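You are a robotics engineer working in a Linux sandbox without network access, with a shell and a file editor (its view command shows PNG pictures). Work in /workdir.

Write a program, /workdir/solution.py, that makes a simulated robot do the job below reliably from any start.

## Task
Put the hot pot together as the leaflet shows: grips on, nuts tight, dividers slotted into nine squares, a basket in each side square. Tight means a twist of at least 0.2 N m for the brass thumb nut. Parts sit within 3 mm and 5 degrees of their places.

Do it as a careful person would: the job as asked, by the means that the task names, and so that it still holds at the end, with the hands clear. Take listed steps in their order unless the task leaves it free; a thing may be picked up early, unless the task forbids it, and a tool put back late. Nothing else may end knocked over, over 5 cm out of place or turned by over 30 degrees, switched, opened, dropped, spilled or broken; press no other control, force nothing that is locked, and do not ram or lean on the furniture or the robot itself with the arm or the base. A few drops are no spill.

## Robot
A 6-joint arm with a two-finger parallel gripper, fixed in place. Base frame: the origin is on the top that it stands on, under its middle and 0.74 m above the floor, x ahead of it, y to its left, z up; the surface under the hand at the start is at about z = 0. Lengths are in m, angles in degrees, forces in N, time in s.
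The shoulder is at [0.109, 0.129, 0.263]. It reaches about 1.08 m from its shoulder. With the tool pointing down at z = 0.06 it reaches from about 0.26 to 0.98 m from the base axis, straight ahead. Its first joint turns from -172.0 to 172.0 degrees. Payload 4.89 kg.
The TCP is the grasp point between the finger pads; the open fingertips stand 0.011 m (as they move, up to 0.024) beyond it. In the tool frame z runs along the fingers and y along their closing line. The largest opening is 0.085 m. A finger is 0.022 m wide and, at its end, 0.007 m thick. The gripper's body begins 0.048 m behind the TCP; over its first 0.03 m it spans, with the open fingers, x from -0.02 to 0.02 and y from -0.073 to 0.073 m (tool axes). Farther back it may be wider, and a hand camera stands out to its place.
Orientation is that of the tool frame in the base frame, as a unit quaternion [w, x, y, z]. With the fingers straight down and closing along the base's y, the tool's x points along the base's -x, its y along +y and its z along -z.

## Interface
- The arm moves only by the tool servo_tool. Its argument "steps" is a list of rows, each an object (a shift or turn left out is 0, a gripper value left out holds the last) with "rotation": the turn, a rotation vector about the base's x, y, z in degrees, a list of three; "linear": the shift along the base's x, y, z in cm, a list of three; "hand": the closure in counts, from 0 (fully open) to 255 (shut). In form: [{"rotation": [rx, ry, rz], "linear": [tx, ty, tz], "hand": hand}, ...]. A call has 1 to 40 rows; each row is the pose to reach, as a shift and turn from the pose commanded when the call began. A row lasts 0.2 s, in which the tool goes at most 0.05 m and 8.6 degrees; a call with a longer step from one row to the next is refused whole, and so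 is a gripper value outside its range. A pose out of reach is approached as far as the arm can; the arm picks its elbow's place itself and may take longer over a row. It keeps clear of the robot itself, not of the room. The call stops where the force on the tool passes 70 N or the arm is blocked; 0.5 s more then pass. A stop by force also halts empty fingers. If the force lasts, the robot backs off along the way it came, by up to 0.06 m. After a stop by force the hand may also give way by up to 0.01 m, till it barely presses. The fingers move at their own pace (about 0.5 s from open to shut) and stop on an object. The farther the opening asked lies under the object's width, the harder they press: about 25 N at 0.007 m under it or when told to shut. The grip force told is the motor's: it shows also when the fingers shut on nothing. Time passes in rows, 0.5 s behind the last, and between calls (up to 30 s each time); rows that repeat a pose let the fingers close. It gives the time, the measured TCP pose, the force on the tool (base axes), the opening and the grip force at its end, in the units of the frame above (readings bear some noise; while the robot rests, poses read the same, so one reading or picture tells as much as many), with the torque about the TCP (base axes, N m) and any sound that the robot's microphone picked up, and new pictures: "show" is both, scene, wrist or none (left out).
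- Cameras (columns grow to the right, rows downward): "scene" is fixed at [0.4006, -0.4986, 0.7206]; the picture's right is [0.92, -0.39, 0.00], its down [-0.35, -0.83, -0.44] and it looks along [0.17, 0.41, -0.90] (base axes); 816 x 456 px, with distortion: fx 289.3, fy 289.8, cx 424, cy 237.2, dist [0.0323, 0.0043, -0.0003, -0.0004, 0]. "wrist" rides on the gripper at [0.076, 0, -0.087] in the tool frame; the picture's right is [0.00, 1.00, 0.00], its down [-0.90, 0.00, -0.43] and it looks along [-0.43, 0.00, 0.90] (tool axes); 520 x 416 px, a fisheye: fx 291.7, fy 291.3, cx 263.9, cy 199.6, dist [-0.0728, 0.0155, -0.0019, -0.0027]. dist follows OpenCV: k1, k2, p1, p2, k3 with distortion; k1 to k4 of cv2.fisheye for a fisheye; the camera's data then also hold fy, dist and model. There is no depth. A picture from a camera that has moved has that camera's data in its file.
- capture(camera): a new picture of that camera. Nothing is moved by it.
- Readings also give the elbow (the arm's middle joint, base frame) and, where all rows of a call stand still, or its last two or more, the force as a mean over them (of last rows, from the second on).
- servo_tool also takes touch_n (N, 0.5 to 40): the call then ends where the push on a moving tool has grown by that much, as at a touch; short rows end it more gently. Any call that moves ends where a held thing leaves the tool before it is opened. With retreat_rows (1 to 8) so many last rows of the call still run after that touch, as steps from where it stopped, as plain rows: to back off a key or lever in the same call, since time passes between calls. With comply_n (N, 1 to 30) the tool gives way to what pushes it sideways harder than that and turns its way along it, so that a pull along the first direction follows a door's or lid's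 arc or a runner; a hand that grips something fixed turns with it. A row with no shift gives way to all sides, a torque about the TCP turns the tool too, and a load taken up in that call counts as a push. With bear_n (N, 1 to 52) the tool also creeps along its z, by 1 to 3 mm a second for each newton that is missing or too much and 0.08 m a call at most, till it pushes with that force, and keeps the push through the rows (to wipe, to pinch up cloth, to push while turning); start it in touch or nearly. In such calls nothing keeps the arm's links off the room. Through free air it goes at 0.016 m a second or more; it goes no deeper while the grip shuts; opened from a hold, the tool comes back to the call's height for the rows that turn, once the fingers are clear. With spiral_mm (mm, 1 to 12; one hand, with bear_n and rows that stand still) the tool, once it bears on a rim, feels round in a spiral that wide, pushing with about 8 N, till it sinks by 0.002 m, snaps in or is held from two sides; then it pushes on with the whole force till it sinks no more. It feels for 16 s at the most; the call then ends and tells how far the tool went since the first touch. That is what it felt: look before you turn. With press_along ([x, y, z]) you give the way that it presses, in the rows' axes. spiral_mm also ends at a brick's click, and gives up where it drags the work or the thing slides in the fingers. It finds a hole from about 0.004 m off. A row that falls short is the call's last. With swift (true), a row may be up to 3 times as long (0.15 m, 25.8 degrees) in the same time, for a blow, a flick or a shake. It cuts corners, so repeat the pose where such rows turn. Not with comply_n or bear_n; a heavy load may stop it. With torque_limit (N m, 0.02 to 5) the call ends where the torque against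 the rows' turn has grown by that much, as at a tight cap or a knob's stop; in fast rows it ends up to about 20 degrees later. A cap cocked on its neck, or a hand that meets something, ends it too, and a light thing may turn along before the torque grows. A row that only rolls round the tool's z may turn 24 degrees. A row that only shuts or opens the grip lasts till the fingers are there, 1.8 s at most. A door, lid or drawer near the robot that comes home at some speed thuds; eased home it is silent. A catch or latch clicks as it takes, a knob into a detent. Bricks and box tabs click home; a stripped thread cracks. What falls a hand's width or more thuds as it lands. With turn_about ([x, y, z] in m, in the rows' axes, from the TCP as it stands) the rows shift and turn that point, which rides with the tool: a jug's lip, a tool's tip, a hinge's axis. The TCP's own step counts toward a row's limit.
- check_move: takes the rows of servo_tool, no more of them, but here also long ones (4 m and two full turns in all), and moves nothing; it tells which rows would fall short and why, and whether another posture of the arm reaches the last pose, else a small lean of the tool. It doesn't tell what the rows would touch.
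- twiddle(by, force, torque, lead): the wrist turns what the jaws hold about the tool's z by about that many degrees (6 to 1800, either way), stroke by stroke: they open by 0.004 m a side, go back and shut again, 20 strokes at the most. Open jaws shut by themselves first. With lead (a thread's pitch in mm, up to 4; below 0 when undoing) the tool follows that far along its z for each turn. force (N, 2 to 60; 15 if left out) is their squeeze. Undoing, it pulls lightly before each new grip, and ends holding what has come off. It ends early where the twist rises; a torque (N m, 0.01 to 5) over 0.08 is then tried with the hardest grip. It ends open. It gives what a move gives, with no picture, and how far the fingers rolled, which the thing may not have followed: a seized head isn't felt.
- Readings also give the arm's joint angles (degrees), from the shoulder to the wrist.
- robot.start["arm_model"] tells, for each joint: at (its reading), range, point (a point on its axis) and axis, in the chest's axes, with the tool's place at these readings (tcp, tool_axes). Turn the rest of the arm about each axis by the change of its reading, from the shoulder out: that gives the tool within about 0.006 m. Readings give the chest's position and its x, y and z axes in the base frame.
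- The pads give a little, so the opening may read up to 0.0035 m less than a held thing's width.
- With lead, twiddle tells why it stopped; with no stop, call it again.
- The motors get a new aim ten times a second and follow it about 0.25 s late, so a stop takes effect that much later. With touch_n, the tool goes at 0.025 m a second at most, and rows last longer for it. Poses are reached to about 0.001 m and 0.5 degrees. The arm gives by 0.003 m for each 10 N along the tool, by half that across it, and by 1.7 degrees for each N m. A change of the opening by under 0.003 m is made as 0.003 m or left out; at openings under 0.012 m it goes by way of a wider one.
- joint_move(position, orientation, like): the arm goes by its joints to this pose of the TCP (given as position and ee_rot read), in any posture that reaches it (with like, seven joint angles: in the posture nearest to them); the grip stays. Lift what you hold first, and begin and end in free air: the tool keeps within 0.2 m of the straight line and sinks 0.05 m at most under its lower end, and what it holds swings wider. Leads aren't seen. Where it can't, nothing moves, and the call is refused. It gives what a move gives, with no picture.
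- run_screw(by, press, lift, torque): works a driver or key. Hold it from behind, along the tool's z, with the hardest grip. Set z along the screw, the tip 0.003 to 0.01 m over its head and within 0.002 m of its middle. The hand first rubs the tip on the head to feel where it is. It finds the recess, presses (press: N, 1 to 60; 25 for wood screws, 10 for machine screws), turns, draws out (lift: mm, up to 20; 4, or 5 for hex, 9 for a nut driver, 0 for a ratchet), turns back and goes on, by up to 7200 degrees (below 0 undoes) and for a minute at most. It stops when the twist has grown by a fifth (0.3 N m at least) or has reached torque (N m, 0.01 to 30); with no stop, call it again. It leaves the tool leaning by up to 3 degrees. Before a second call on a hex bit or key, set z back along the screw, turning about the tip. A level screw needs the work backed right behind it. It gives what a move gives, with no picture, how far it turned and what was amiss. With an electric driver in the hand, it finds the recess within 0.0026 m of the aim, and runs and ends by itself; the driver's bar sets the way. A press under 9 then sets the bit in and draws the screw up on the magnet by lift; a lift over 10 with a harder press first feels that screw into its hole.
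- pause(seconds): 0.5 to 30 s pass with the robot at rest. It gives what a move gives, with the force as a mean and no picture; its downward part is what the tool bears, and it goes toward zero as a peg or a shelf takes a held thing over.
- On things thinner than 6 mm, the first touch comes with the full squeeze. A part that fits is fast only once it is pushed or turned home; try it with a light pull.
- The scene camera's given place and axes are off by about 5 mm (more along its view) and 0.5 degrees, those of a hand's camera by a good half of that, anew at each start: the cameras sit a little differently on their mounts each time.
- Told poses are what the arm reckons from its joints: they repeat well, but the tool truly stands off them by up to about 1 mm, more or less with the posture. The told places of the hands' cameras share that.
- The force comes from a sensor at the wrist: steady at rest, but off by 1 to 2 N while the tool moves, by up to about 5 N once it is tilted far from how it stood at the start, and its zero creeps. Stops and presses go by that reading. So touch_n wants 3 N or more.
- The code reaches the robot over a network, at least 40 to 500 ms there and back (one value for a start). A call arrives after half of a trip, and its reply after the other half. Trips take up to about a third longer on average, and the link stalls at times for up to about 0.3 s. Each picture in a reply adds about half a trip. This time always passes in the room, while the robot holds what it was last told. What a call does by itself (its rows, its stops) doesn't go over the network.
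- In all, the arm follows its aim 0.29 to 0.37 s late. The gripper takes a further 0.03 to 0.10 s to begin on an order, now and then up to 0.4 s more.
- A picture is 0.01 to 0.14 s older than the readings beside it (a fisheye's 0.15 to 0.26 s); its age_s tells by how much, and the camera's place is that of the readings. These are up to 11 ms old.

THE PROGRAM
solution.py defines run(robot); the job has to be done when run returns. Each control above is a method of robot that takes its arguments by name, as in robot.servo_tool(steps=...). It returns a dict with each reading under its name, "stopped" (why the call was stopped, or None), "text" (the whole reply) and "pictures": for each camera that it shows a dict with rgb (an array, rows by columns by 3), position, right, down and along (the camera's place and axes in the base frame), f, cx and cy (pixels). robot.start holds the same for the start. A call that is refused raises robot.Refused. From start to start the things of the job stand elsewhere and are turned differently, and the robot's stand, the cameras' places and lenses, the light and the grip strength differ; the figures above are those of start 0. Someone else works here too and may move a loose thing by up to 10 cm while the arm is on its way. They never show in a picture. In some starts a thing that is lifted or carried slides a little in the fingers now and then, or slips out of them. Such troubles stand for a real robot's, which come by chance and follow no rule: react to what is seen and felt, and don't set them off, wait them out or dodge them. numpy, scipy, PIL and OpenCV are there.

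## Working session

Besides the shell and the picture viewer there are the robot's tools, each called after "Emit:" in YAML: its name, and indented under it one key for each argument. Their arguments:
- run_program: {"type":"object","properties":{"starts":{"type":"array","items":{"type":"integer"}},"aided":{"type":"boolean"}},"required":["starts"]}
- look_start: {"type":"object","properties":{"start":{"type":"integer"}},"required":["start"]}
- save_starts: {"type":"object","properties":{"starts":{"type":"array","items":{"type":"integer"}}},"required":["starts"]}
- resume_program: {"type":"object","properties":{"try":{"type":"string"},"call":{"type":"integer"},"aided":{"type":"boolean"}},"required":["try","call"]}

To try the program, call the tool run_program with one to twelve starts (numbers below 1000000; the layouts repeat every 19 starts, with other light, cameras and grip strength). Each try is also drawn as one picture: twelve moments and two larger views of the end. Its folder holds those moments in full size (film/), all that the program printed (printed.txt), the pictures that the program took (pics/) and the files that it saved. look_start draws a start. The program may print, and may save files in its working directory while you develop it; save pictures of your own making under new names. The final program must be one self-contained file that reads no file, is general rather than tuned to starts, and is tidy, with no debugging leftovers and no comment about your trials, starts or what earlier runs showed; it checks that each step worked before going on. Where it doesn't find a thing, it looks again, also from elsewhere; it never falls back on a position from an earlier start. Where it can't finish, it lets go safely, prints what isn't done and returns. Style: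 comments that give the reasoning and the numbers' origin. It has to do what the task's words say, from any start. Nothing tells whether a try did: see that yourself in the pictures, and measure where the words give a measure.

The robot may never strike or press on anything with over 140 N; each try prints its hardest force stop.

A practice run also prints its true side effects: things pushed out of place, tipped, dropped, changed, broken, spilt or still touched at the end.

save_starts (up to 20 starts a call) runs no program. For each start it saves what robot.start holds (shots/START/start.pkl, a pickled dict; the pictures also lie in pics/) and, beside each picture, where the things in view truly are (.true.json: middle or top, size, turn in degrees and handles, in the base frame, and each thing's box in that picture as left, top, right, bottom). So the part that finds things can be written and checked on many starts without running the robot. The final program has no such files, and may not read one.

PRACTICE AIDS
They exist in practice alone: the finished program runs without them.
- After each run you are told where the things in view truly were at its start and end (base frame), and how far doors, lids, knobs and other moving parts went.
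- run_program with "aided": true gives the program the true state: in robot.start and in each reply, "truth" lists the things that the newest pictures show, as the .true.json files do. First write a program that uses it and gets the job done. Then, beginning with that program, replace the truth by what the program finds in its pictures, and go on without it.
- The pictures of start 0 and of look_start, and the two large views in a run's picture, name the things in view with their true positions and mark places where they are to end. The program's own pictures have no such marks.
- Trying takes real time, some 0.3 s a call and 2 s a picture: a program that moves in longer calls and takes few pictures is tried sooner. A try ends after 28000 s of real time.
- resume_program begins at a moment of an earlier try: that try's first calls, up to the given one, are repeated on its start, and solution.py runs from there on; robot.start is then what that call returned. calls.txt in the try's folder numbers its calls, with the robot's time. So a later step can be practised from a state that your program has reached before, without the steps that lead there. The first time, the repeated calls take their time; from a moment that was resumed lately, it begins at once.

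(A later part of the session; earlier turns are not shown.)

```bash
cd /workdir/dev; ls; wc -l src/*; cat build.sh; cat src/85_recover.py
```

```text
above.py
ba.py
base.py
bb.py
bc.py
bd.py
be.py
bf.py
bg.py
bh.py
bi.py
bj.py
bk.py
bl.py
bm.py
bn.py
bo.py
build.sh
cam.py
chk.py
drops.py
e1.py
e2.py
e3.py
e4.py
e5.py
e6.py
e7.py
ed.py
fit1.npy
fit1.py
lay.py
layouts.json
lib.py
log.sh
m2.py
m2_0.pkl
m2_1.pkl
mc.py
mc0.pkl
mc1.pkl
moved.py
plan.py
rect1.py
rect2.py
rect3.py
replay.py
rimchk.py
rl.py
rpa.py
runlib.py
sheet.py
slides.py
spirals.py
src
src_v1
src_v2
src_v3
st_plate.py
survey_runs.json
t_a.py
t_b.py
t_cal.py
t_cls.py
t_col.py
t_div.py
t_fallen.py
t_far.py
t_fit.py
t_in.py
t_in2.py
t_pot.py
t_route.py
t_shape.py
t_shape2.py
t_slot.py
t_wall.py
t_wall2.py
tools.py
v2.py
   100 src/00_head.py
    95 src/05_parts.py
   102 src/10_camera.py
   150 src/20_world.py
   198 src/30_arm.py
   156 src/40_find.py
   199 src/50_measure.py
   274 src/55_fallen.py
   187 src/60_cell.py
   338 src/70_take.py
   223 src/80_put.py
   582 src/85_recover.py
   102 src/90_job.py
    68 src/dbg.py
    22 src/t1.py
    18 src/t10.py
    38 src/t11.py
    11 src/t2.py
    12 src/t3.py
    44 src/t4.py
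    14 src/t5.py
    16 src/t6.py
    44 src/t7.py
    18 src/t8.py
     6 src/t9.py
     8 src/t_state.py
  3025 total
#!/bin/bash
# build.sh [final | test-file]
cd /workdir
if [ "$1" = final ]; then cat dev/src/[0-9][0-9]_*.py | grep -v '#DBG' > solution.py
elif [ -n "$1" ]; then cat dev/src/[0-9][0-9]_*.py dev/src/$1 dev/src/dbg.py > solution.py
else cat dev/src/[0-9][0-9]_*.py dev/src/dbg.py > solution.py; fi
python3 -m py_compile solution.py && wc -l solution.py
# ---------------------------------------------------------------------------------- recovering

MOST_LEAN = 63.0                               # of the tool, beyond which the wrist comes too low
X, Y = np.eye(3)[:2]
ROUND = heading(np.arange(0.0, 180.0, 15.0))

# Where a part that lies any way up can be pinched: (point, closing line, width, cost). Holds far
# from the middle cost more, since the part may pivot in them.
HOLDS = {"grip": [([x, 0.0, MIDDLES["grip"]], axis, width, 80.0 * abs(x)) for x in (0.0, 0.028, -0.028)
                  for axis, width in ((Y, 2 * GRIP_HALF[1]), (UP, GRIP_HEIGHT))]
         + [(MIDDLES["grip"] * UP, X, 2 * GRIP_HALF[0], 4.0)],
         "nut": [(MIDDLES["nut"] * UP, axis, 2 * NUT_RADIUS, 0.0) for axis in ROUND]
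         + [(NUT_HEIGHT / 2 * UP, UP, NUT_HEIGHT, 3.0)],
         "basket": [(MIDDLES["basket"] * UP, axis, 2 * KNOB_RADIUS, 0.0) for axis in ROUND]
         + [(BASKET_RIM / 2 * UP, axis, 2 * BASKET_RADIUS, 6.0) for axis in ROUND],
         "divider": [([x, 0.0, z], axis, width, 50.0 * abs(x)) for x in (0.0, 0.05, -0.05, 0.07, -0.07, 0.09, -0.09)
                     for z, axis, width in ((DIVIDER_HEIGHT - 0.006, Y, 0.002), (0.006, Y, 0.002),
                                            (DIVIDER_HEIGHT / 2, UP, DIVIDER_HEIGHT))]}

Pinch = collections.namedtuple("Pinch", "cost pose width opening held")
Slide = collections.namedtuple("Slide", "opening poses end")
AMPLE = 0.02                                   # room round the hand that is all it needs


def turned(axis, angle):
    return Rotation.from_rotvec(np.radians(angle) * np.asarray(axis)).as_matrix()


def lean_of(axes):
    return np.degrees(np.arccos(np.clip(-axes[..., 2, 2], -1.0, 1.0)))


def pinches(part):
    """Ways to pinch a part from above or at a slant, deep between the pads or at their very tips.
    The pads may take a divider's faces askew, as it turns into line with them when lifted."""
    found = []
    for point, axis, width, cost in HOLDS[part.kind]:
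        across = Y if abs(axis[0]) > 0.99 else unit(np.cross(axis, np.cross(X, axis)))
        skews = (0, 15, -15, 30, -30) if width < 0.003 else (0,)
        sides = (0.0,) if part.kind == "divider" else (0.0, 0.007, -0.007)
        for sign, turn, skew in itertools.product((1, -1), range(0, 360, 15), skews):
            opening = min(0.085, width + (0.010 if width == DIVIDER_HEIGHT else 0.015) + 0.0002 * abs(skew))
            own = turned(axis, turn) @ np.column_stack([across, sign * axis, np.cross(across, sign * axis)])
            axes = part.axes @ turned(X, skew) @ own
            if lean_of(axes) > MOST_LEAN:
                continue
            for side, past in itertools.product(sides, (0.008, 0.005, 0.002)):
                on_pad = np.array([side, 0.0, finger_reach(width) - past])
                effort = cost + (lean_of(axes) / 35) ** 2 + abs(skew) / 15 + 150 * abs(side) + 400 * (0.008 - past)
                found.append(Pinch(effort, pose_of(part.point(point) - axes @ on_pad, axes), width, opening,
                                   Thing(part.kind, on_pad - point @ own, own.T)))
    return found


def corner_at(point, opening, yaw, pitch=0.0, roll=0.0):
    """The pose that has the lowest part of the fingertips (22 mm by 7 mm each) at a point."""
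    pose = make_pose(point, yaw, pitch, roll)
    axes = tool_axes(pose)
    corner = -np.sign(axes[2, :2].round(3)) * [0.011, opening / 2 + 0.007]
    return shifted(pose, -axes @ [*corner, finger_reach(opening)])


def edge_pinches(divider):
    """A divider that lies flat stands only 2 mm proud. The pads' square ends ride up on so low an
    edge, but their corners bite; and as it may pivot on those, they have to take it at its middle.
    These poses have the corners level with its face."""
    found = []
    for x, turn, pitch in itertools.product((0.0, 0.008, -0.008), (0.0, 180.0), (-12, 12, -20, -30)):
        point = divider.point([x, 0.0, MIDDLES["divider"]]) + 0.001 * UP
        pose = corner_at(point, DIVIDER_HEIGHT, bearing(divider.axes[:, 0]) + turn, pitch)
        found.append(Pinch(50.0 * abs(x) + abs(pitch + 12) / 100, pose, DIVIDER_HEIGHT, DIVIDER_HEIGHT + 0.008,
                           in_tool(divider, raised(pose, -0.002))))
    return found


def taps(part):
    """An opening, and the points at which fingertips set so can press on a part, each with the poses
    just over it, the most upright first."""
    if part.kind == "divider":
        spots = [(0.0, 0.0), (0.04, 0.0), (-0.04, 0.0), *itertools.product((0.08, -0.08), (0.0, 0.015, -0.015))]
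        opening, points = 0.014, [part.point([x, 0.0, MIDDLES["divider"] + z]) for x, z in spots]
    else:
        opening, points = 0.0, [part.skin[part.skin[:, 2] > part.skin[:, 2].max() - 0.003].mean(0)]
    leans = ((0, 0), (-20, 0), (20, 0), (0, 20), (0, -20), (-40, 0), (0, 40), (0, -40))
    yaws = bearing(part.axes[:, 0]) + np.arange(0.0, 360.0, 30.0)
    poses = np.array([corner_at(0.006 * UP, opening, yaw, *lean) for lean in leans for yaw in yaws])
    return opening, [(point, shifted(poses, point)) for point in points]


def trailing(part, hitch, yaw):
    """The shift and the turn of a part, about the point at which it is pulled one way, for each
    centimetre of that. Fingertips can't twist a divider, but it trails after them along a tractrix:
    pulled sideways 7 cm from its middle, it turns about a point 10.5 cm beyond that, as a radius of
    gyration of 86 mm has it."""
    lengths, lever = np.arange(0.0, 0.205, 0.01), apart(hitch, part.middle) * (part.kind == "divider")
    angle, fading = wrap(yaw - bearing(hitch - part.middle)), np.exp(-lengths * lever / (lever ** 2 + 0.086 ** 2))
    cosine, sine, _ = heading(angle / 2)
    return np.outer(lengths, heading(yaw)), angle - 2 * np.degrees(np.arctan2(sine * fading, cosine))


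def backed(poses, by):
    """Poses drawn back along their own fingers."""
    return shifted(poses, -by * tool_axes(poses)[..., 2])


def gap_to(points, balls):
    return (np.linalg.norm(points[:, None] - balls[:, :3], axis=-1) - balls[:, 3]).min()


class Rescuer(Fitter):
    """Finds a part that has fallen or lies awkwardly, and stands it up on a free spot. Each time
    that it has let go of the part it looks at it anew, so it does not matter how the part settles."""
    misses = 0                     # tries at the part since the hand last had hold of it

    def look_around(self, target, away, tilts, yaw):
        """Pictures of a point from four sides, each at the first tilt that has it in plain sight.
        For sides that the arm can't get to, those between them stand in, and last the view from above."""
        views, blocks = [], self.details()
        stations = [(yaw + turn, tilts) for turn in (0, 90, 180, 270, 315, 225, 135, 45)]
        for side, choice in [*stations, (yaw, [0])]:
            eyes = [target + away * turned(heading(side + 90.0), -tilt) @ UP for tilt in choice]
            clear = [tilt for tilt, eye in zip(choice, eyes) if in_sight(target[None], eye, blocks)]
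            turns = TURNS[:3] if any(choice) else TURNS
            with contextlib.suppress(NoWay):
                views.append(self.look_at(target, away, side + turns, clear or [min(choice)]))
            if len(views) == 4:
                break
        return views

    def seen_near(self, views, kind, spot, reach):
        """Parts of a kind near a spot that are not where one is known to be, the plainest first."""
        if len(views) < 2:
            return []
        if kind == "divider":
            shunned = STAND + [b for thing in self.room for b in blocks_of(thing)]
            known = self.racked + self.fitted(kind)
            across = [seat.on(self.pot)[0] for seat in self.open_seats() if not seat.slots_up]
            fits = fit_plates(views, spot, reach, self.pot, known, across, self.details(), shunned)
        else:
            known = [part for part in self.parts if part.kind == kind] + self.fitted(kind)
            views = [view.without([part.point(BODIES[kind]) for part in known]) for view in views]
            fits = [fit_body(views, kind, point, self.details())
                    for point in crossings(views, kind, spot, reach, self.details())[:3]]
        note('near', [(part, share) for part, share in fits])  #DBG
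        return [part for part, share in sorted(fits, key=lambda pair: -pair[1]) if share > 0.4]

    def measure_stray(self, views=()):
        """Looks at the stray from close by and at a slant; tells whether it is there."""
        kind, middle = self.stray.kind, self.stray.middle
        yaw = bearing(self.stray.axes[:, 0])
        yaw += 90.0 * round(wrap(self.arm.pose[3] - yaw) / 90.0)
        close = self.look_around(middle, 0.2 if kind in ("grip", "nut") else 0.26, (40, 25, 10, 55), yaw)
        found = self.seen_near(close if len(close) > 2 else [*close, *views], kind, middle, 0.07)
        self.stray = found[0] if found else None
        return bool(found)

    def locate(self, kind, spot):
        """Looks for a stray part where it was last seen, then round a spot, then all over the table.
        If it isn't found, and wasn't lost on the pot, it may stand with the others after all."""
        if self.stray and self.measure_stray():
            return
        for centre in [spot, *self.table_pieces()]:
            inward = min(1.0, 0.85 / apart(centre, SHOULDER))
            target = (SHOULDER + inward * (centre - SHOULDER)) * [1, 1, 0] + 0.08 * UP
            views = self.look_around(target, 0.29, (25, 10), self.arm.pose[3])
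            for self.stray in self.seen_near(views, kind, target, 0.3):
                if self.measure_stray(views):
                    break
            if views:
                self.update_parts(views, target, 0.2)
            if self.stray:
                return
        if apart(spot, self.pot.place) > LUG_END:
            self.lost = None
        raise Trouble(f"the {kind} is nowhere to be seen")

    def table_round(self, centre, half, radius):
        """A coarse plan of the table, and for each cell the table's share within `radius` of it."""
        plan = Plan(self.overview, centre, half + radius, 0.0, 0.02)
        return plan, plan.mean_over(plan.share("table"), ring(0.0, radius), radius, 0.0)

    def free_spots(self, room):
        """Places well on the table that have this much room round them. The arm gets round a spot
        most easily at about 0.6 m from its first joint, and not too far right, where the pole is."""
        plan, table = self.table_round(self.pot.place, 0.4, room + 0.05)
        gaps, out = distance(plan.points, self.blocks(but=[self.stray]) + STAND), plan.points - SHOULDER
        awkward = (np.maximum(0.0, np.abs(np.linalg.norm(out[..., :2], axis=-1) - 0.6) - 0.1)
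                   + 0.2 * ramp(bearing(out), -55.0, -100.0)
                   + 0.1 * np.linalg.norm(plan.points - self.arm.point, axis=-1))
        worth = 1.0 + np.minimum(gaps, room + 0.06) - awkward
        best = plan.peaks(lambda _: worth, [0.0], 0.0, 0.07, (table > 0.75) & (gaps > room))
        return [place for _, place, _ in best[:10]]

    def can_pinch(self, poses, opening, width, blocks):
        """For poses at which the jaws shut or open, the least gap on the hand's way there."""
        gaps = np.minimum(*[clearance(poses, hand_balls(jaws), blocks) for jaws in (opening, width)])
        for way in (backed(poses, 0.015), *(raised(backed(poses, 0.03), lift) for lift in (0.0, 0.025, 0.05, 0.1))):
            free = gaps > 0
            if free.any():
                gaps[free] = np.minimum(gaps[free], clearance(way[free], hand_balls(opening), blocks))
        return gaps

    def lies_flat(self, part):
        floor = POT_FLOOR if apart(part.middle, self.pot.place) < RIM_RADIUS else 0.0
        return part.kind == "divider" and part.skin[:, 2].max() < floor + 0.005

    def laid_flat(self, divider):
        floor = POT_FLOOR if apart(divider.middle, self.pot.place) < RIM_RADIUS else 0.0
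        x, y = heading(bearing(divider.axes[:, 0])), np.sign(divider.axes[2, 1]) * UP
        middle = np.array([*divider.middle[:2], floor + 0.001])
        return centred("divider", middle, np.column_stack([x, y, np.cross(x, y)]))

    def free_pinches(self, part):
        """The pinches with which the hand gets to a part, the best first."""
        floor = block(part.place, 0.0, 0.0, 0.0, -0.001, 5.0)
        blocks = [b for b in self.details() if distance(part.middle, [b]) < 0.35]
        options = edge_pinches(part) if self.lies_flat(part) else pinches(part)
        jaws, found = operator.attrgetter("width", "opening"), []
        for (width, opening), group in itertools.groupby(sorted(options, key=jaws), jaws):
            body = hand_balls(width)[hand_balls(width)[:, 2] < -0.03]
            group = [pinch for pinch in group if gap_to(pinch.held.skin, body) > 0.002]
            poses = np.array([pinch.pose for pinch in group]).reshape(-1, 6)
            gaps = self.can_pinch(poses, opening, width, blocks)
            over_floor = clearance(poses, hand_balls(width), [floor])
            found += [pinch._replace(cost=pinch.cost + 500.0 * max(0.0, 0.006 - gap))
                      for pinch, gap, over in zip(group, gaps, over_floor) if gap > 0.0005 and over > 0]
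        return sorted(found, key=lambda pinch: pinch.cost)

    def table_pose(self, held, width, up, slack, spots):
        """The best pose for letting go of a part on the table, with `up` (in the tool's axes)
< truncated lines 346-428 >
...  plans.append((pinch.cost + (lean_of(tool_axes(goal)) / 35) ** 2, pinch, goal))
                if len(plans) > 5 + skip:
                    break
            if plans:
                note('stage', stages.index(stage), len(options), len(plans))  #DBG
                return sorted(plans, key=lambda plan: plan[0])[skip % len(plans)][1:]
        return None

    def reach_in(self, pose):
        """Goes to just behind a pose among the pot's or the rack's pieces, coming from above."""
        near = backed(pose, 0.03)
        self.travel([raised(near, lift) for lift in (0.05, 0.075, 0.1, 0.13)])
        if self.arm.feel(near, 6.0, pace=0.005):
            raise Trouble("the hand met something on its way down")
        self.arm.settle_on(near)

    def lift_out(self):
        """Lifts what is held, first 2 cm the way in which it comes free most easily."""
        start, blocks = self.arm.pose, self.details() + TABLE
        skin = self.load(self.held).skin

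        def ease(step):
            way = np.array([step / 3, step, step + 0.02 * UP, step + 0.04 * UP, step + 0.07 * UP])
            hand = clearance(shifted(start, way), hand_balls(self.width), blocks)
            load = distance(skin + way[:, None], blocks).min(1)
            return np.minimum(hand, 0.003).sum() + np.minimum(load, 0.003).sum() + 0.1 * step[2]

        step = max([0.02 * UP, *rings((0.012, 0.016), (0.018, 0.008))[::2]], key=ease)
        note('lift', step * 1e3)  #DBG
        out = shifted(start, step)
        if self.arm.feel(out, 15.0) or self.arm.feel(raised(out, 0.07), 15.0, pace=0.005):
            self.arm.feel(start, 8.0)
            kind, self.held = self.held.kind, None
            raise Trouble(f"the {kind} is caught on something")

    def pinch(self, pinch, flat):
        self.arm.jaws(pinch.opening)
        self.reach_in(pinch.pose)
        self.arm.feel(pinch.pose, 6.0)
        if np.linalg.norm(self.arm.point - pinch.pose[:3]) > 0.004:
            raise Trouble("the fingers met something short of the part")
        if flat:
            # The corners find the level of what it lies on. They swing down by 2 mm as they close
            # in, and would jam there under the squeeze, so the hand first comes up by as much.
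            self.arm.feel(raised(pinch.pose, -0.008), 3.0, pace=0.001)
            self.arm.servo([{"linear": [0.0, 0.0, 0.2]}] * 3)
        note('pinch', pinch.pose, pinch.width, pinch.held.place * 1e3)  #DBG
        if not self.arm.shut_on(pinch.width, over=0.008):
            raise Trouble(f"the jaws shut to {self.arm.opening * 1000:.1f} mm, which is no {pinch.held.kind}")
        self.width, self.held = pinch.width, pinch.held
        self.lift_out()
        self.stray = self.lost = None

    def room_round(self, part, blocks):
        """The gap that the hand would keep on pinching a part here, a divider lying flat."""
        if part.kind == "divider":
            flat = self.laid_flat(part)
            if distance(flat.skin, blocks).min() < -0.002:
                return -1.0
            options = [pinch for pinch in edge_pinches(flat) if pinch.cost < 0.3]
            poses = np.array([pinch.pose for pinch in options])
            return self.can_pinch(poses, options[0].opening, options[0].width, blocks).max()
        standing = [b for b in blocks if b[5] > part.skin[:, 2].min() + 0.003]
        column = part.middle * [1, 1, 0] + np.outer([0.01, LUG_TOP], UP)
        return distance(column, standing + STAND).min() - 0.035 if 0.35 < apart(part.middle, SHOULDER) < 0.9 else -1.0

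    def slides(self, part, blocks):
        """The straight drags that a part allows, the shortest first. What it touches at first it may
        graze, but it has to draw away from that."""
        opening, spots = taps(part)
        found = []
        for hitch, poses in spots:
            gaps = self.can_pinch(poses, opening, opening, blocks)
            order = np.argsort(0.0002 * lean_of(tool_axes(poses)) - np.minimum(gaps, AMPLE))
            poses = poses[order[gaps[order] > 0.002][:12]]
            for yaw in bearing(part.axes[:, 0]) + np.arange(0.0, 360.0, 15.0) if len(poses) else ():
                shifts, turns = trailing(part, hitch, yaw)
                places = [Thing(part.kind, hitch + shift + spin @ (part.place - hitch), spin @ part.axes)
                          for shift, spin in zip(shifts, level_axes(turns))]
                gaps = distance(np.array([place.skin[::2] for place in places]), blocks + STAND).min(1)
                least = np.minimum(0.002, min(0.0, gaps[0]) - 0.002 + 0.0003 * np.arange(len(gaps)))
                paths = poses[:, None] + np.outer(turns, np.eye(6)[3])
                paths[..., :3] = hitch + shifts + np.einsum("kij,nj->nki", level_axes(turns), poses[:, :3] - hitch)
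                paths = paths[:, np.minimum.accumulate(gaps > least)]
                free = clearance(paths.reshape(-1, 6), hand_balls(opening), blocks).reshape(len(poses), -1) > 0.002
                steps = np.minimum.accumulate(free, axis=1).sum(1)
                found += [Slide(opening, paths[np.argmax(steps > k), :k + 1], places[k]) for k in range(2, steps.max())]
        return sorted(found, key=lambda slide: len(slide.poses))

    def drags(self, part):
        """The first slides of the ways to get a part to where the hand has more room, the best first.
        The search tells places apart by 2 cm and 10 degrees, and goes on from the one that is the
        farthest from those it has tried, as the way out from between the pot and the rack may wind."""
        blocks = [b for b in self.details() if distance(part.middle, [b]) < 0.55]
        if apart(part.middle, self.pot.place) > RIM_RADIUS:    # from outside, the pot may count as solid
            blocks = [b for b in blocks if apart(b, self.pot.place) > RIM_RADIUS] + blocks_of(self.pot)[:1]
        plan, table = self.table_round(part.middle, 0.35, 0.06)
        covered = distance(plan.points, [blocks_of(thing)[0] for thing in (self.pot, self.rack) if thing]) < 0.03
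        ground = plan.points[(table > 0.5) | covered, :2]
        enough = np.clip(self.room_round(part, blocks) + 0.004, 0.006, AMPLE)
        here, way, tried, waiting, seen, rated = part, [], [], [], set(), []
        for _ in range(50):
            for slide in self.slides(here, blocks):
                key = (*np.round(slide.end.middle[:2] / 0.02), round(bearing(slide.end.axes[:, 0]) / 10))
                if key in seen or np.linalg.norm(ground - slide.end.middle[:2], axis=1).min(initial=1.0) > 0.015:
                    continue
                seen.add(key)
                if self.can_pinch(slide.poses[-1:], slide.opening, slide.opening, blocks) > 0.002:
                    waiting.append([*way, slide])
                    rated.append((min(AMPLE, self.room_round(slide.end, blocks)), waiting[-1]))
                    if sum(room == AMPLE for room, _ in rated) > 5:
                        break
            if not waiting or any(room == AMPLE for room, _ in rated):
                break
            tried.append(here.skin)
            way = waiting.pop(np.argmax([np.linalg.norm(way[-1].end.skin - tried, axis=-1).max(1).min() - 0.02 * len(way)
                                         for way in waiting]))
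            here = way[-1].end
        rated.sort(key=lambda pair: 0.001 * len(pair[1]) - pair[0])
        return [way[0] for room, way in rated if room >= enough]

    def drag(self, part):
        """Slides a part under the pads, which hold better on it than it does on the table; tells
        whether there was a way to do that."""
        for opening, poses, there in self.drags(part)[:6]:
            self.arm.jaws(opening)
            with contextlib.suppress(NoWay):
                self.reach_in(poses[0])
                self.arm.feel(raised(poses[0], -0.01), 4.0)
                self.stray = there
                rows = self.arm.pose + ndimage.zoom(poses - poses[0], (36 / len(poses), 1), order=1)
                self.arm.servo(self.arm.rows_to(rows), bear_n=10.0, press_along=[0, 0, -1])
                note('dragged', (poses[-1] - poses[0])[:4] * [1e3, 1e3, 1e3, 1], 'to', there.middle, bearing(there.axes[:, 0]), self.arm.reading['ft_force'])  #DBG
                self.arm.straight(raised(self.arm.pose, 0.005))
                self.back_off()
                return True
        return False

    def set_down(self, goal):
        """Feels the held part down till it stands, and loosens the jaws."""
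        self.travel([raised(goal, lift) for lift in (0.05, 0.075, 0.1)])
        self.arm.settle_on(raised(goal, 0.02))
        self.press_down(goal[2], 4.0)
        note('set down', self.arm.pose, (self.arm.point[2] - goal[2]) * 1e3)  #DBG
        self.stray, self.held = self.load(self.held), None
        self.lost = self.stray.middle
        self.arm.straight(raised(self.arm.pose, 0.001))
        self.arm.jaws(min(0.085, self.width + 0.012))

    def back_off(self):
        """Loosens the jaws and, from among the things, draws the hand back along its fingers and up."""
        self.held = None
        if self.arm.opening < 0.08:
            self.arm.jaws(max(0.014, self.arm.opening + 0.005))
        if self.arm.point[2] < OVER_PARTS:
            self.arm.feel(backed(self.arm.pose, 0.03), 15.0, pace=0.005)
            self.arm.straight(from_polar(above(to_polar(self.arm.pose), self.arm.point[2] + 0.08)[None])[0])

    def take_anew(self):
        """Shifts the loose jaws along a divider that stands on the table, to hold it as usual; its
        end then shows right under the camera."""
        divider = upright("divider", self.stray.middle * [1, 1, 0], self.stray.yaw)
        turn = 0 if abs(wrap(self.arm.pose[3] - divider.yaw)) < 90 else 180
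        grasp = Grasp(divider, turn, -25, 0.002, 0.014, 0.0)
        self.arm.straight(grasp.pose)
        self.close_on(grasp)
        self.stray = self.lost = None
        shift, plain = divider_shift(self.arm.look(), self.load(self.held), (near_end(divider, self.arm.axes),))
        note('anew', shift * 1e3, plain)  #DBG
        if plain > 0.3:
            self.held = self.held.moved(np.array([shift, 0, 0, 0, 0, 0]))
        self.arm.straight(raised(self.arm.pose, 0.11))

    def put_aside(self):
        """Stands the held part on a free spot, from where it can be taken anew."""
        kind = self.held.kind
        goal = self.table_pose(self.held, self.width, self.held.axes[:, 2], 0.0 if kind == "divider" else 15.0,
                               self.free_spots(0.12 if kind == "divider" else 0.06))
        if goal is None:
            raise Trouble(f"there is no free spot for the {kind}")
        self.set_down(goal)

    def make_room(self):
        """A divider that has fallen in beside the first one leaves the fingers no room. That one
        then goes back into the rack for the time being; tells whether this was the case."""
        stray = self.stray
        if len(self.fitted("divider")) != 1 or apart(stray.middle, self.pot.place) > RIM_RADIUS:
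            return False
        choices = [Grasp(divider, 0, self.emptied.pitch, 0.002, 0.012, 0.0) for divider in self.filled[-1].on(self.pot)]
        self.arm.jaws(0.012)
        self.close_on(choices[self.travel([raised(grasp.pose, HOVER) for grasp in choices])])
        self.filled.pop()
        self.arm.feel(raised(self.arm.pose, 0.11), 15.0, pace=0.004)
        self.set_down(self.emptied.pose)
        self.racked.append(self.stray)
        self.stray, self.lost = stray, stray.middle
        self.back_off()
        return True

    def seat_under(self, part, seats):
        """The one of these seats on which a part sits properly, if any."""
        for seat in seats:
            off = min(np.linalg.norm(part.place - place.place) + 0.0005 * part.tilt
                      + (0.0 if part.kind in ROUND_KINDS else 0.001 * abs(wrap(part.yaw - place.yaw)))
                      for place in seat.on(self.pot))
            if off < 0.01 and self.sits(seat, lambda: self.look_at(part.middle, 0.2)):
                return seat
        return None

    def stands_ready(self, part, seats):
        """Whether a part stands so that it can be fetched as usual; if so, it is listed for that."""
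        if part.kind == "divider":
            along, across, _ = np.abs((part.middle - self.rack.place) @ self.rack.axes)
            high = abs(part.middle[2] + DIVIDER_HEIGHT / 2 - RACK_TOP)
            return part.tilt < 7 and high < 0.003 and along < 0.03 and across < 0.07
        standing = upright(part.kind, part.place * [1, 1, 0], part.yaw)
        if part.tilt < 10 and abs(part.place[2]) < 0.003 and self.best_grasp(
                [standing], seats[0].on(self.pot), lambda _: self.blocks(but=[self.stray])):
            self.parts.append(standing)
            return True
        return False

    def recover(self, seats):
        """Finds the lost part and, unless it is fine where it lies, moves it once. Returns the seat
        that it turns out to sit on, if any. A divider that is stood up stays in the hand."""
        kind = seats[0].kind
        self.arm.jaws(0.085)
        self.look_into_pot(self.arm.pose[3])
        self.locate(kind, self.lost)
        part, self.lost = self.stray, self.stray.middle
        if (kind == "grip" and part.tilt > 90) or (kind == "divider" and not seats[0].slots_up):
            part = part.flipped()
        note('located', part, part.tilt)  #DBG
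        seat = self.seat_under(part, seats)
        if seat:
            return seat
        if self.stands_ready(part, seats):
            self.stray = self.lost = None
            return None
        flat, skip = self.lies_flat(part), self.misses
        self.misses += 1           # till a pinch holds
        if flat:
            part = self.laid_flat(part)
        if not (self.racked or self.fitted("divider")) and self.rack and apart(part.middle, self.rack.place) < 0.3:
            self.find_dividers()
        # What a divider lies against may have been moved by its fall, so the hand wants room to spare.
        low = kind == "divider" and part.middle[2] < 0.016
        cramped = self.room_round(part, self.details()) < 0.012 if flat else low and skip % 2 == 0
        if (cramped or (skip == 2 and not flat)) and self.drag(part):
            return None
        plan = self.plan_move(part, skip)
        if not plan:
            if self.drag(part) or self.make_room():
                return None
            raise Trouble(f"the hand cannot get at the {kind} where it lies")
        pinch, goal = plan
        self.pinch(pinch, flat)
        self.misses = 0
        self.set_down(goal)
        self.move_on()
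        return None

    def move_on(self):
        """After setting a part down: a divider that stands would fall, so the hand stays on it."""
        if self.stray.kind == "divider" and self.stray.tilt < 5:
            self.take_anew()
        else:
            self.back_off()
```

```bash
cd /workdir/dev; sed -n 262,350p src/85_recover.py; cat src/90_job.py src/dbg.py src/t8.py src/t10.py src/t11.py
```

```text
            out = heading(self.pot.yaw + turn)
            pair = [Thing("divider", self.pot.place + 0.075 * out + (RIM_TOP + 0.001) * UP,
                          np.column_stack([side * np.cross(UP, out), side * UP, out])) for side in (1, -1)]
            ways = sum(pinch.held.axes[2, 2] < -0.7 for pinch in self.free_pinches(pair[0]))
            if ways:
                rated.append((min(ways, 12), pair))
        return [place for _, pair in sorted(rated, key=lambda entry: -entry[0]) for place in pair]

    def plan_move(self, part, skip):
        """A pinch and a pose at which to let go that bring a part nearer to standing upright: at
        once if that can be done; else by way of its side (a nut) or of the pot's rim (a divider);
        else just out into the open; or None. The `skip` best pinches have failed before."""
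        spots = self.free_spots(0.12 if part.kind == "divider" else 0.06)
        options = self.free_pinches(part)

        def on_table(up, slack):
            return lambda pinch: self.table_pose(pinch.held, pinch.width, up(pinch.held.axes), slack, spots)

        def on_rim(pinch):
            poses = np.array([tool_pose(pinch.held, place) for place in rim]).reshape(-1, 6)
            poses = poses[lean_of(tool_axes(poses)) < MOST_LEAN]
            free = self.can_pinch(poses, pinch.opening, pinch.width, self.details()) > 0.0005
            return poses[free][0] if free.any() and pinch.width > 0.003 else None

        def nearer(axis):
            return -axis * np.sign(axis[2] + 1e-9)

        def gets_there(pinch, goal):
            over = raised(backed(pinch.pose, 0.03), 0.1)
            carrying = np.vstack([hand_balls(pinch.width), load_balls(pinch.held)])
            return (self.way(self.arm.pose, over, hand_balls(pinch.opening)) is not None
                    and self.way(raised(pinch.pose, 0.09), raised(goal, 0.075), carrying) is not None)

        if part.kind == "divider":
            stages = [on_table(lambda axes: axes[:, 2], 0.0), on_rim, on_table(lambda axes: nearer(axes[:, 1]), 55.0)]
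        elif part.kind == "grip":
            stages = [on_table(lambda axes: nearer(axes[:, 2]), 48.0)]
        else:
            stages = [on_table(lambda axes: axes[:, 2], 15.0),
                      on_table(lambda axes: unit(axes[2, 2] * axes[:, 2] - UP + 1e-9), 12.0),
                      on_table(lambda axes: -axes[:, 2], 15.0)]
        for stage in stages:
            rim = self.rim_places() if stage is on_rim else []
            tried, plans = set(), []
            for pinch in options:
                key = (pinch.width, *pinch.held.axes.round(2).ravel())
                goal = None if key in tried else stage(pinch)
                if goal is None:
                    continue
                tried.add(key)
                if gets_there(pinch, goal):
                    plans.append((pinch.cost + (lean_of(tool_axes(goal)) / 35) ** 2, pinch, goal))
                if len(plans) > 5 + skip:
                    break
            if plans:
                note('stage', stages.index(stage), len(options), len(plans))  #DBG
                return sorted(plans, key=lambda plan: plan[0])[skip % len(plans)][1:]
        return None

    def reach_in(self, pose):
        """Goes to just behind a pose among the pot's or the rack's pieces, coming from above."""
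        near = backed(pose, 0.03)
        self.travel([raised(near, lift) for lift in (0.05, 0.075, 0.1, 0.13)])
        if self.arm.feel(near, 6.0, pace=0.005):
            raise Trouble("the hand met something on its way down")
        self.arm.settle_on(near)

    def lift_out(self):
        """Lifts what is held, first 2 cm the way in which it comes free most easily."""
        start, blocks = self.arm.pose, self.details() + TABLE
        skin = self.load(self.held).skin

        def ease(step):
            way = np.array([step / 3, step, step + 0.02 * UP, step + 0.04 * UP, step + 0.07 * UP])
            hand = clearance(shifted(start, way), hand_balls(self.width), blocks)
            load = distance(skin + way[:, None], blocks).min(1)
            return np.minimum(hand, 0.003).sum() + np.minimum(load, 0.003).sum() + 0.1 * step[2]

        step = max([0.02 * UP, *rings((0.012, 0.016), (0.018, 0.008))[::2]], key=ease)
        note('lift', step * 1e3)  #DBG
        out = shifted(start, step)
        if self.arm.feel(out, 15.0) or self.arm.feel(raised(out, 0.07), 15.0, pace=0.005):
            self.arm.feel(start, 8.0)
            kind, self.held = self.held.kind, None
            raise Trouble(f"the {kind} is caught on something")

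    def pinch(self, pinch, flat):
        self.arm.jaws(pinch.opening)
        self.reach_in(pinch.pose)
# ---------------------------------------------------------------------------------- the job

MOST_SETBACKS, MOST_STEPS = 8, 24              # on the way to one seat
# A picture that shows next to nothing can leave a fit without data; new ones are taken then, too.
SETBACKS = (Trouble, ArithmeticError, LookupError, ValueError)


class Job(Rescuer):
    def finish(self, seat):
        self.stray = None
        if seat.kind == "nut":
            self.tighten(seat)
        self.filled.append(seat)
        self.lost = None
        self.pot.kind = POT_KINDS[len(self.fitted("grip"))]

    def fill(self, seat):
        retaken = bool(self.held)
        if not retaken:
            self.arm.jaws(0.085)
            self.look_into_pot(self.arm.pose[3], self.arm.pose[3] + 180.0)
            if seat.kind == "divider":
                self.fetch_divider(seat.slots_up, seat.on(self.pot))
            else:
                self.fetch_part(seat.kind, seat.on(self.pot))
        self.put(seat, retaken)
        if seat.kind == "basket":
            self.centre(seat)
        self.lost = self.pot.point(seat.place)         # till it is known to sit
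        self.let_go()
        if not self.sits(seat, self.arm.look):
            raise Trouble(f"the {seat.kind} does not sit in its place")
        self.finish(seat)

    def inspect(self):
        """Only the baskets stand loose in the finished pot, so they are checked once more, with the
        slack by which two looks at the same one differ."""
        self.arm.jaws(0.085)
        self.look_into_pot(self.arm.pose[3], self.arm.pose[3] + 180.0)
        for seat in [seat for seat in self.filled if seat.kind == "basket"]:
            knob = seat.on(self.pot)[0].middle
            if not self.sits(seat, functools.partial(self.look_at, knob, 0.2), slack=0.0005):
                self.filled.remove(seat)
                raise Astray("a basket has left its place", knob)

    def mend(self, trouble):
        """Frees the hand after a setback. A part that would not go in is set down, to be taken anew."""
        if isinstance(trouble, Astray):
            self.lost = trouble.spot
        if self.held and not isinstance(trouble, Dropped):
            self.put_aside()
            self.move_on()
        else:
            self.back_off()

    def work(self):
        trouble, steps, setbacks = None, collections.Counter(), collections.Counter()
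        while True:
            seats, stage = self.open_seats(), len(self.filled)
            steps[stage] += 1
            if steps[stage] > MOST_STEPS or setbacks[stage] > MOST_SETBACKS:
                raise Trouble("too many setbacks")
            note('==', seats[0].kind if seats else 'inspect', bool(trouble), self.lost)  #DBG
            try:
                if trouble:
                    self.mend(trouble)
                elif not seats:
                    return self.inspect()
                elif self.lost is None:
                    self.fill(seats[0])
                elif seat := self.recover(seats):
                    self.finish(seat)
                trouble = None
            except SETBACKS as setback:
                print(f"Setback: {setback}")
                note('TROUBLE', setback, '' if isinstance(setback, Trouble) else __import__('traceback').format_exc())  #DBG
                trouble = setback
                setbacks[stage] += 1
                if isinstance(setback, Dropped):
                    self.held = None

    def leave(self):
        """Sets down what is still held, on a free spot or else right below, and takes the hand clear."""
        with contextlib.suppress(*SETBACKS):
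            if self.held:
                self.put_aside()
        with contextlib.suppress(Trouble):
            while self.held and not self.arm.feel(raised(self.arm.pose, -0.1), 4.0, pace=0.004):
                pass
        with contextlib.suppress(Trouble):
            self.back_off()


def run(robot):
    job = Job(robot)
    try:
        job.survey()
        job.work()
    except SETBACKS as trouble:
        job.leave()
        missing = [seat.kind for seat in SEATS if seat not in job.filled]
        print(f"Stopped: {trouble}. Not done: {', '.join(missing) or 'the last check'}.")

_LOG = open('log.txt', 'w')
_ROBOT = {'n': 0, 'clock': 0}
def _fmt(x):
    if isinstance(x, Thing):
        return f"{x.kind}[{x.place[0]*1e3:.1f},{x.place[1]*1e3:.1f},{x.place[2]*1e3:.1f} yaw {x.yaw:.2f} tilt {np.degrees(x.axes[2,0]):.1f},{np.degrees(x.axes[2,1]):.1f}]"
    if isinstance(x, (float, np.floating)): return f"{x:.4g}"
    if isinstance(x, np.ndarray): return np.array2string(x, precision=4 if np.abs(x).max(initial=0) < 1.5 else 2, suppress_small=True, max_line_width=300)
    if isinstance(x, (list, tuple)): return '(' + ' '.join(_fmt(y) for y in x) + ')'
    return str(x)
def note(*a):
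    _LOG.write(f"[{_ROBOT['n']} {_ROBOT['clock']}] " + ' '.join(_fmt(x) for x in a) + '\n'); _LOG.flush()
class _Spy:
    def __init__(s, r): s._r = r; s.start = r.start; s.Refused = r.Refused; s.calls = []
    def __getattr__(s, name):
        f = getattr(s._r, name)
        def g(**kw):
            r = f(**kw); _ROBOT['n'] += 1; _ROBOT['clock'] = r.get('clock', _ROBOT['clock'])
            s.calls.append((_ROBOT['n'], name, kw, {k: ({c: {a: b for a, b in p.items() if a != 'rgb'} for c, p in v.items()} if k == 'pictures' else v) for k, v in r.items()}))
            if r.get('stopped'): note('  STOP', name, r['stopped'].replace('the force on the tool changed by as much as was asked','touch').split('; the commanded')[0], r.get('position'), r.get('ft_force'), r.get('opening'))
            snd = [l for l in r['text'].split('\n') if 'sound' in l or 'heard' in l]
            if snd: note('  SOUND', snd)
            return r
        return g
_run = run
def run(robot):
    import pickle, time
    spy = _Spy(robot); t = time.process_time()
    try: _run(spy)
    finally:
        note('cpu', time.process_time() - t); pickle.dump(spy.calls, open('calls.pkl', 'wb'))

# practice only: let go of the load part way, to try the recovery
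_INJ = {'left': None, 'plan': None, 'count': 0}
_close_on, _let_go = Picker.close_on, Fitter.let_go
def _close(s, grasp):
    _close_on(s, grasp)
    if _INJ['plan'] and grasp.thing.place[2] < 0.05:
        _INJ['left'] = _INJ['plan'](grasp.thing.kind)
        if _INJ['left'] is not None: note('ARMED', grasp.thing.kind, _INJ['left'])
Picker.close_on = _close
_servo = Arm.servo
def _servo_inj(s, rows, **o):
    if _INJ['left'] is not None and ('touch_n' in o or 'hand' in rows[0]): _INJ['left'] = None
    if _INJ['left'] is not None and 'linear' in rows[0]:
        p = np.array([[0, 0, 0]] + [r['linear'] for r in rows]) / 100
        d = np.cumsum(np.linalg.norm(np.diff(p, axis=0), axis=1))
        if d[-1] > _INJ['left']:
            k = min(int(np.argmax(d > _INJ['left'])) + 1, len(rows) - 1); _INJ['left'] = None
            rows = [dict(r) for r in rows[:k + 2]]
            for r in rows[k:]: r['hand'] = float(np.interp(min(0.085, s.opening + 0.025), JAW_OPENINGS, JAW_COUNTS))
            with contextlib.suppress(Dropped): _servo(s, rows, **o)
            _servo(s, [{'hand': 255.0}] * 3)
            note('INJECTED', s.point)
            e = Dropped("it slipped out of the fingers", s.point); e.injected = True
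            raise e
        _INJ['left'] -= d[-1]
    return _servo(s, rows, **o)
Arm.servo = _servo_inj

_measure = Rescuer.seat_under
def _dump(s, part, seats):
    import pickle
    T = lambda t: t and (t.kind, t.place.copy(), t.axes.copy())
    pickle.dump(dict(pot=T(s.pot), rack=T(s.rack), stray=T(s.stray), part=T(part), room=[T(t) for t in s.room], parts=[T(t) for t in s.parts],
        racked=[T(t) for t in s.racked], filled=[SEATS.index(x) for x in s.filled], bias=s.arm.bias, misses=s.misses, n=len(s.overview)), open('state%d.pkl' % _ROBOT['n'], 'wb'))
    return _measure(s, part, seats)
Rescuer.seat_under = _dump

def run(robot):
    j = Job(robot); j.survey()
    rng = np.random.default_rng(int(abs(j.arm.mount[0]) * 1e9))
    j.filled += SEATS[:4]
    class Kinds(list):
        def __getitem__(s, i): return 'pot'
    global POT_KINDS; POT_KINDS = Kinds()
    j.fill(SEATS[4]); seat = SEATS[5]
    j.arm.jaws(0.085); j.fetch_divider(True, seat.on(j.pot))
    c = j.seat_costs(j.held, j.width + 0.012, seat.on(j.pot)).argmin()
    goal = raised(tool_pose(j.held, seat.on(j.pot)[c]), 0.09)
    goal[:3] += j.pot.axes[:, 1] * rng.uniform(0.02, 0.04); goal[3] += rng.uniform(-3, 3); goal[5] += rng.uniform(-25, 25); goal[2] -= 0.01
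    j.travel([goal]); j.arm.jaws(0.03); j.held = None; note('INJECTED')
    j.mend(Dropped('x', j.arm.point))
    del SEATS[6:]
    try: j.work()
    except Trouble as t: print('Stopped', t); j.leave()

def run(robot):
    j = Job(robot); j.survey()
    j.filled += SEATS[:4]
    class Kinds(list):
        def __getitem__(s, i): return 'pot'
    global POT_KINDS; POT_KINDS = Kinds()
    del SEATS[8:]
    done = set()
    lower = Fitter.lower
    def drop(s, seat, feel_round):
        k = len(s.filled)
        if k in done: return lower(s, seat, feel_round)
        done.add(k); s.arm.jaws(0.012); s.arm.servo([{}] * 3); note('INJECTED', k)
        raise Dropped('injected', s.arm.point)
    Fitter.lower = drop
    try: j.work()
    except Trouble as t: print('Stopped', t); j.leave()

def run(robot):
    j = Job(robot); j.survey()
    j.filled += SEATS[:4]
    class Kinds(list):
        def __getitem__(s, i): return 'pot'
    global POT_KINDS; POT_KINDS = Kinds()
    j.arm.jaws(0.085); j.fetch_divider(True, SEATS[4].on(j.pot))
    spot = np.array([0.53, 0.17, 0.0])
    goal = raised(tool_pose(j.held, upright('divider', spot, bearing(spot))), 0.05)
    with contextlib.suppress(Dropped):
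        j.travel([goal]); goal[5] += 35; goal[2] -= 0.03; j.arm.straight(goal); j.arm.jaws(0.04)
    j.held = None; j.back_off()
    Arm.holds = False
    def true(near):
        j.look_at(near, 0.25)
        t = [t for t in j.arm.reading['truth'] if t['name'] == 'divider' and 20 < t['tilt'] < 160][0]
        x = heading(t['yaw']); return centred('divider', np.array([*t['centre'][:2], 0.001]), np.column_stack([x, UP, np.cross(x, UP)]))
    d = true(spot)
    trials = [(0.0, 0.03, 90, 0, 0, 30, 0.0), (0.0, 0.06, 90, 0, 0, -30, 0.0), (0.07, 0.03, 90, 0, 0, 30, 0.07), (0.07, 0.03, 90, 0, 0, -30, -0.08),
              (0.07, 0.03, 90, 0, 0, 30, -0.03), (0.07, 0.03, 90, 0, 0.06, 0, 0), (0.07, 0.03, 90, -0.08, 0, -25, 0), (0.07, 0.03, 90, 0.08, 0, 25, 0),
              (0.0, 0.03, 90, -0.08, 0, -25, 0), (0.0, 0.03, 90, 0.08, 0, 25, 0), (0.08, 0.014, 0, 0, 0, -25, -0.08), (0.0, 0.03, 90, 0, -0.06, 0, 0)]
    for x, opening, turn, along, across, angle, about in trials:
        yaw = bearing(d.axes[:, 0]); j.arm.jaws(opening)
        tap = d.middle + x * heading(yaw) + 0.005 * UP
        pose = min((corner_at(tap, opening, yaw + turn + k) for k in (0, 180)), key=lambda p: abs(wrap(p[3] - bearing(spot))))
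        j.reach_in(pose); j.arm.feel(raised(pose, -0.01), 4.0)
        pivot = d.middle + about * heading(yaw); t = np.linspace(0, 1, 30)
        move = lambda p, s: pivot + turned(UP, s * angle) @ (p - pivot) + s * (along * heading(yaw) + across * heading(yaw + 90))
        p0 = j.arm.pose
        poses = np.array([[*move(p0[:3], s), p0[3] + s * angle, *p0[4:]] for s in t])
        j.arm.servo(j.arm.rows_to(poses), bear_n=10.0, press_along=[0, 0, -1]); f = j.arm.reading['ft_force']; tq = j.arm.reading['ft_torque']
        j.arm.straight(raised(j.arm.pose, 0.005)); j.back_off()
        want = move(d.middle, 1.0); e = true(want)
        miss = (e.middle - want) @ level_axes(yaw + angle) * 1e3
        got = wrap(bearing(e.axes[:, 0]) - yaw, 180.0)
        print((x, opening, turn, along, across, angle, about), 'turned %.0f' % got, 'miss', miss[:2].round(0), f, tq)
        x_ = heading(yaw + got); d = centred('divider', e.middle, np.column_stack([x_, UP, np.cross(x_, UP)]))
```

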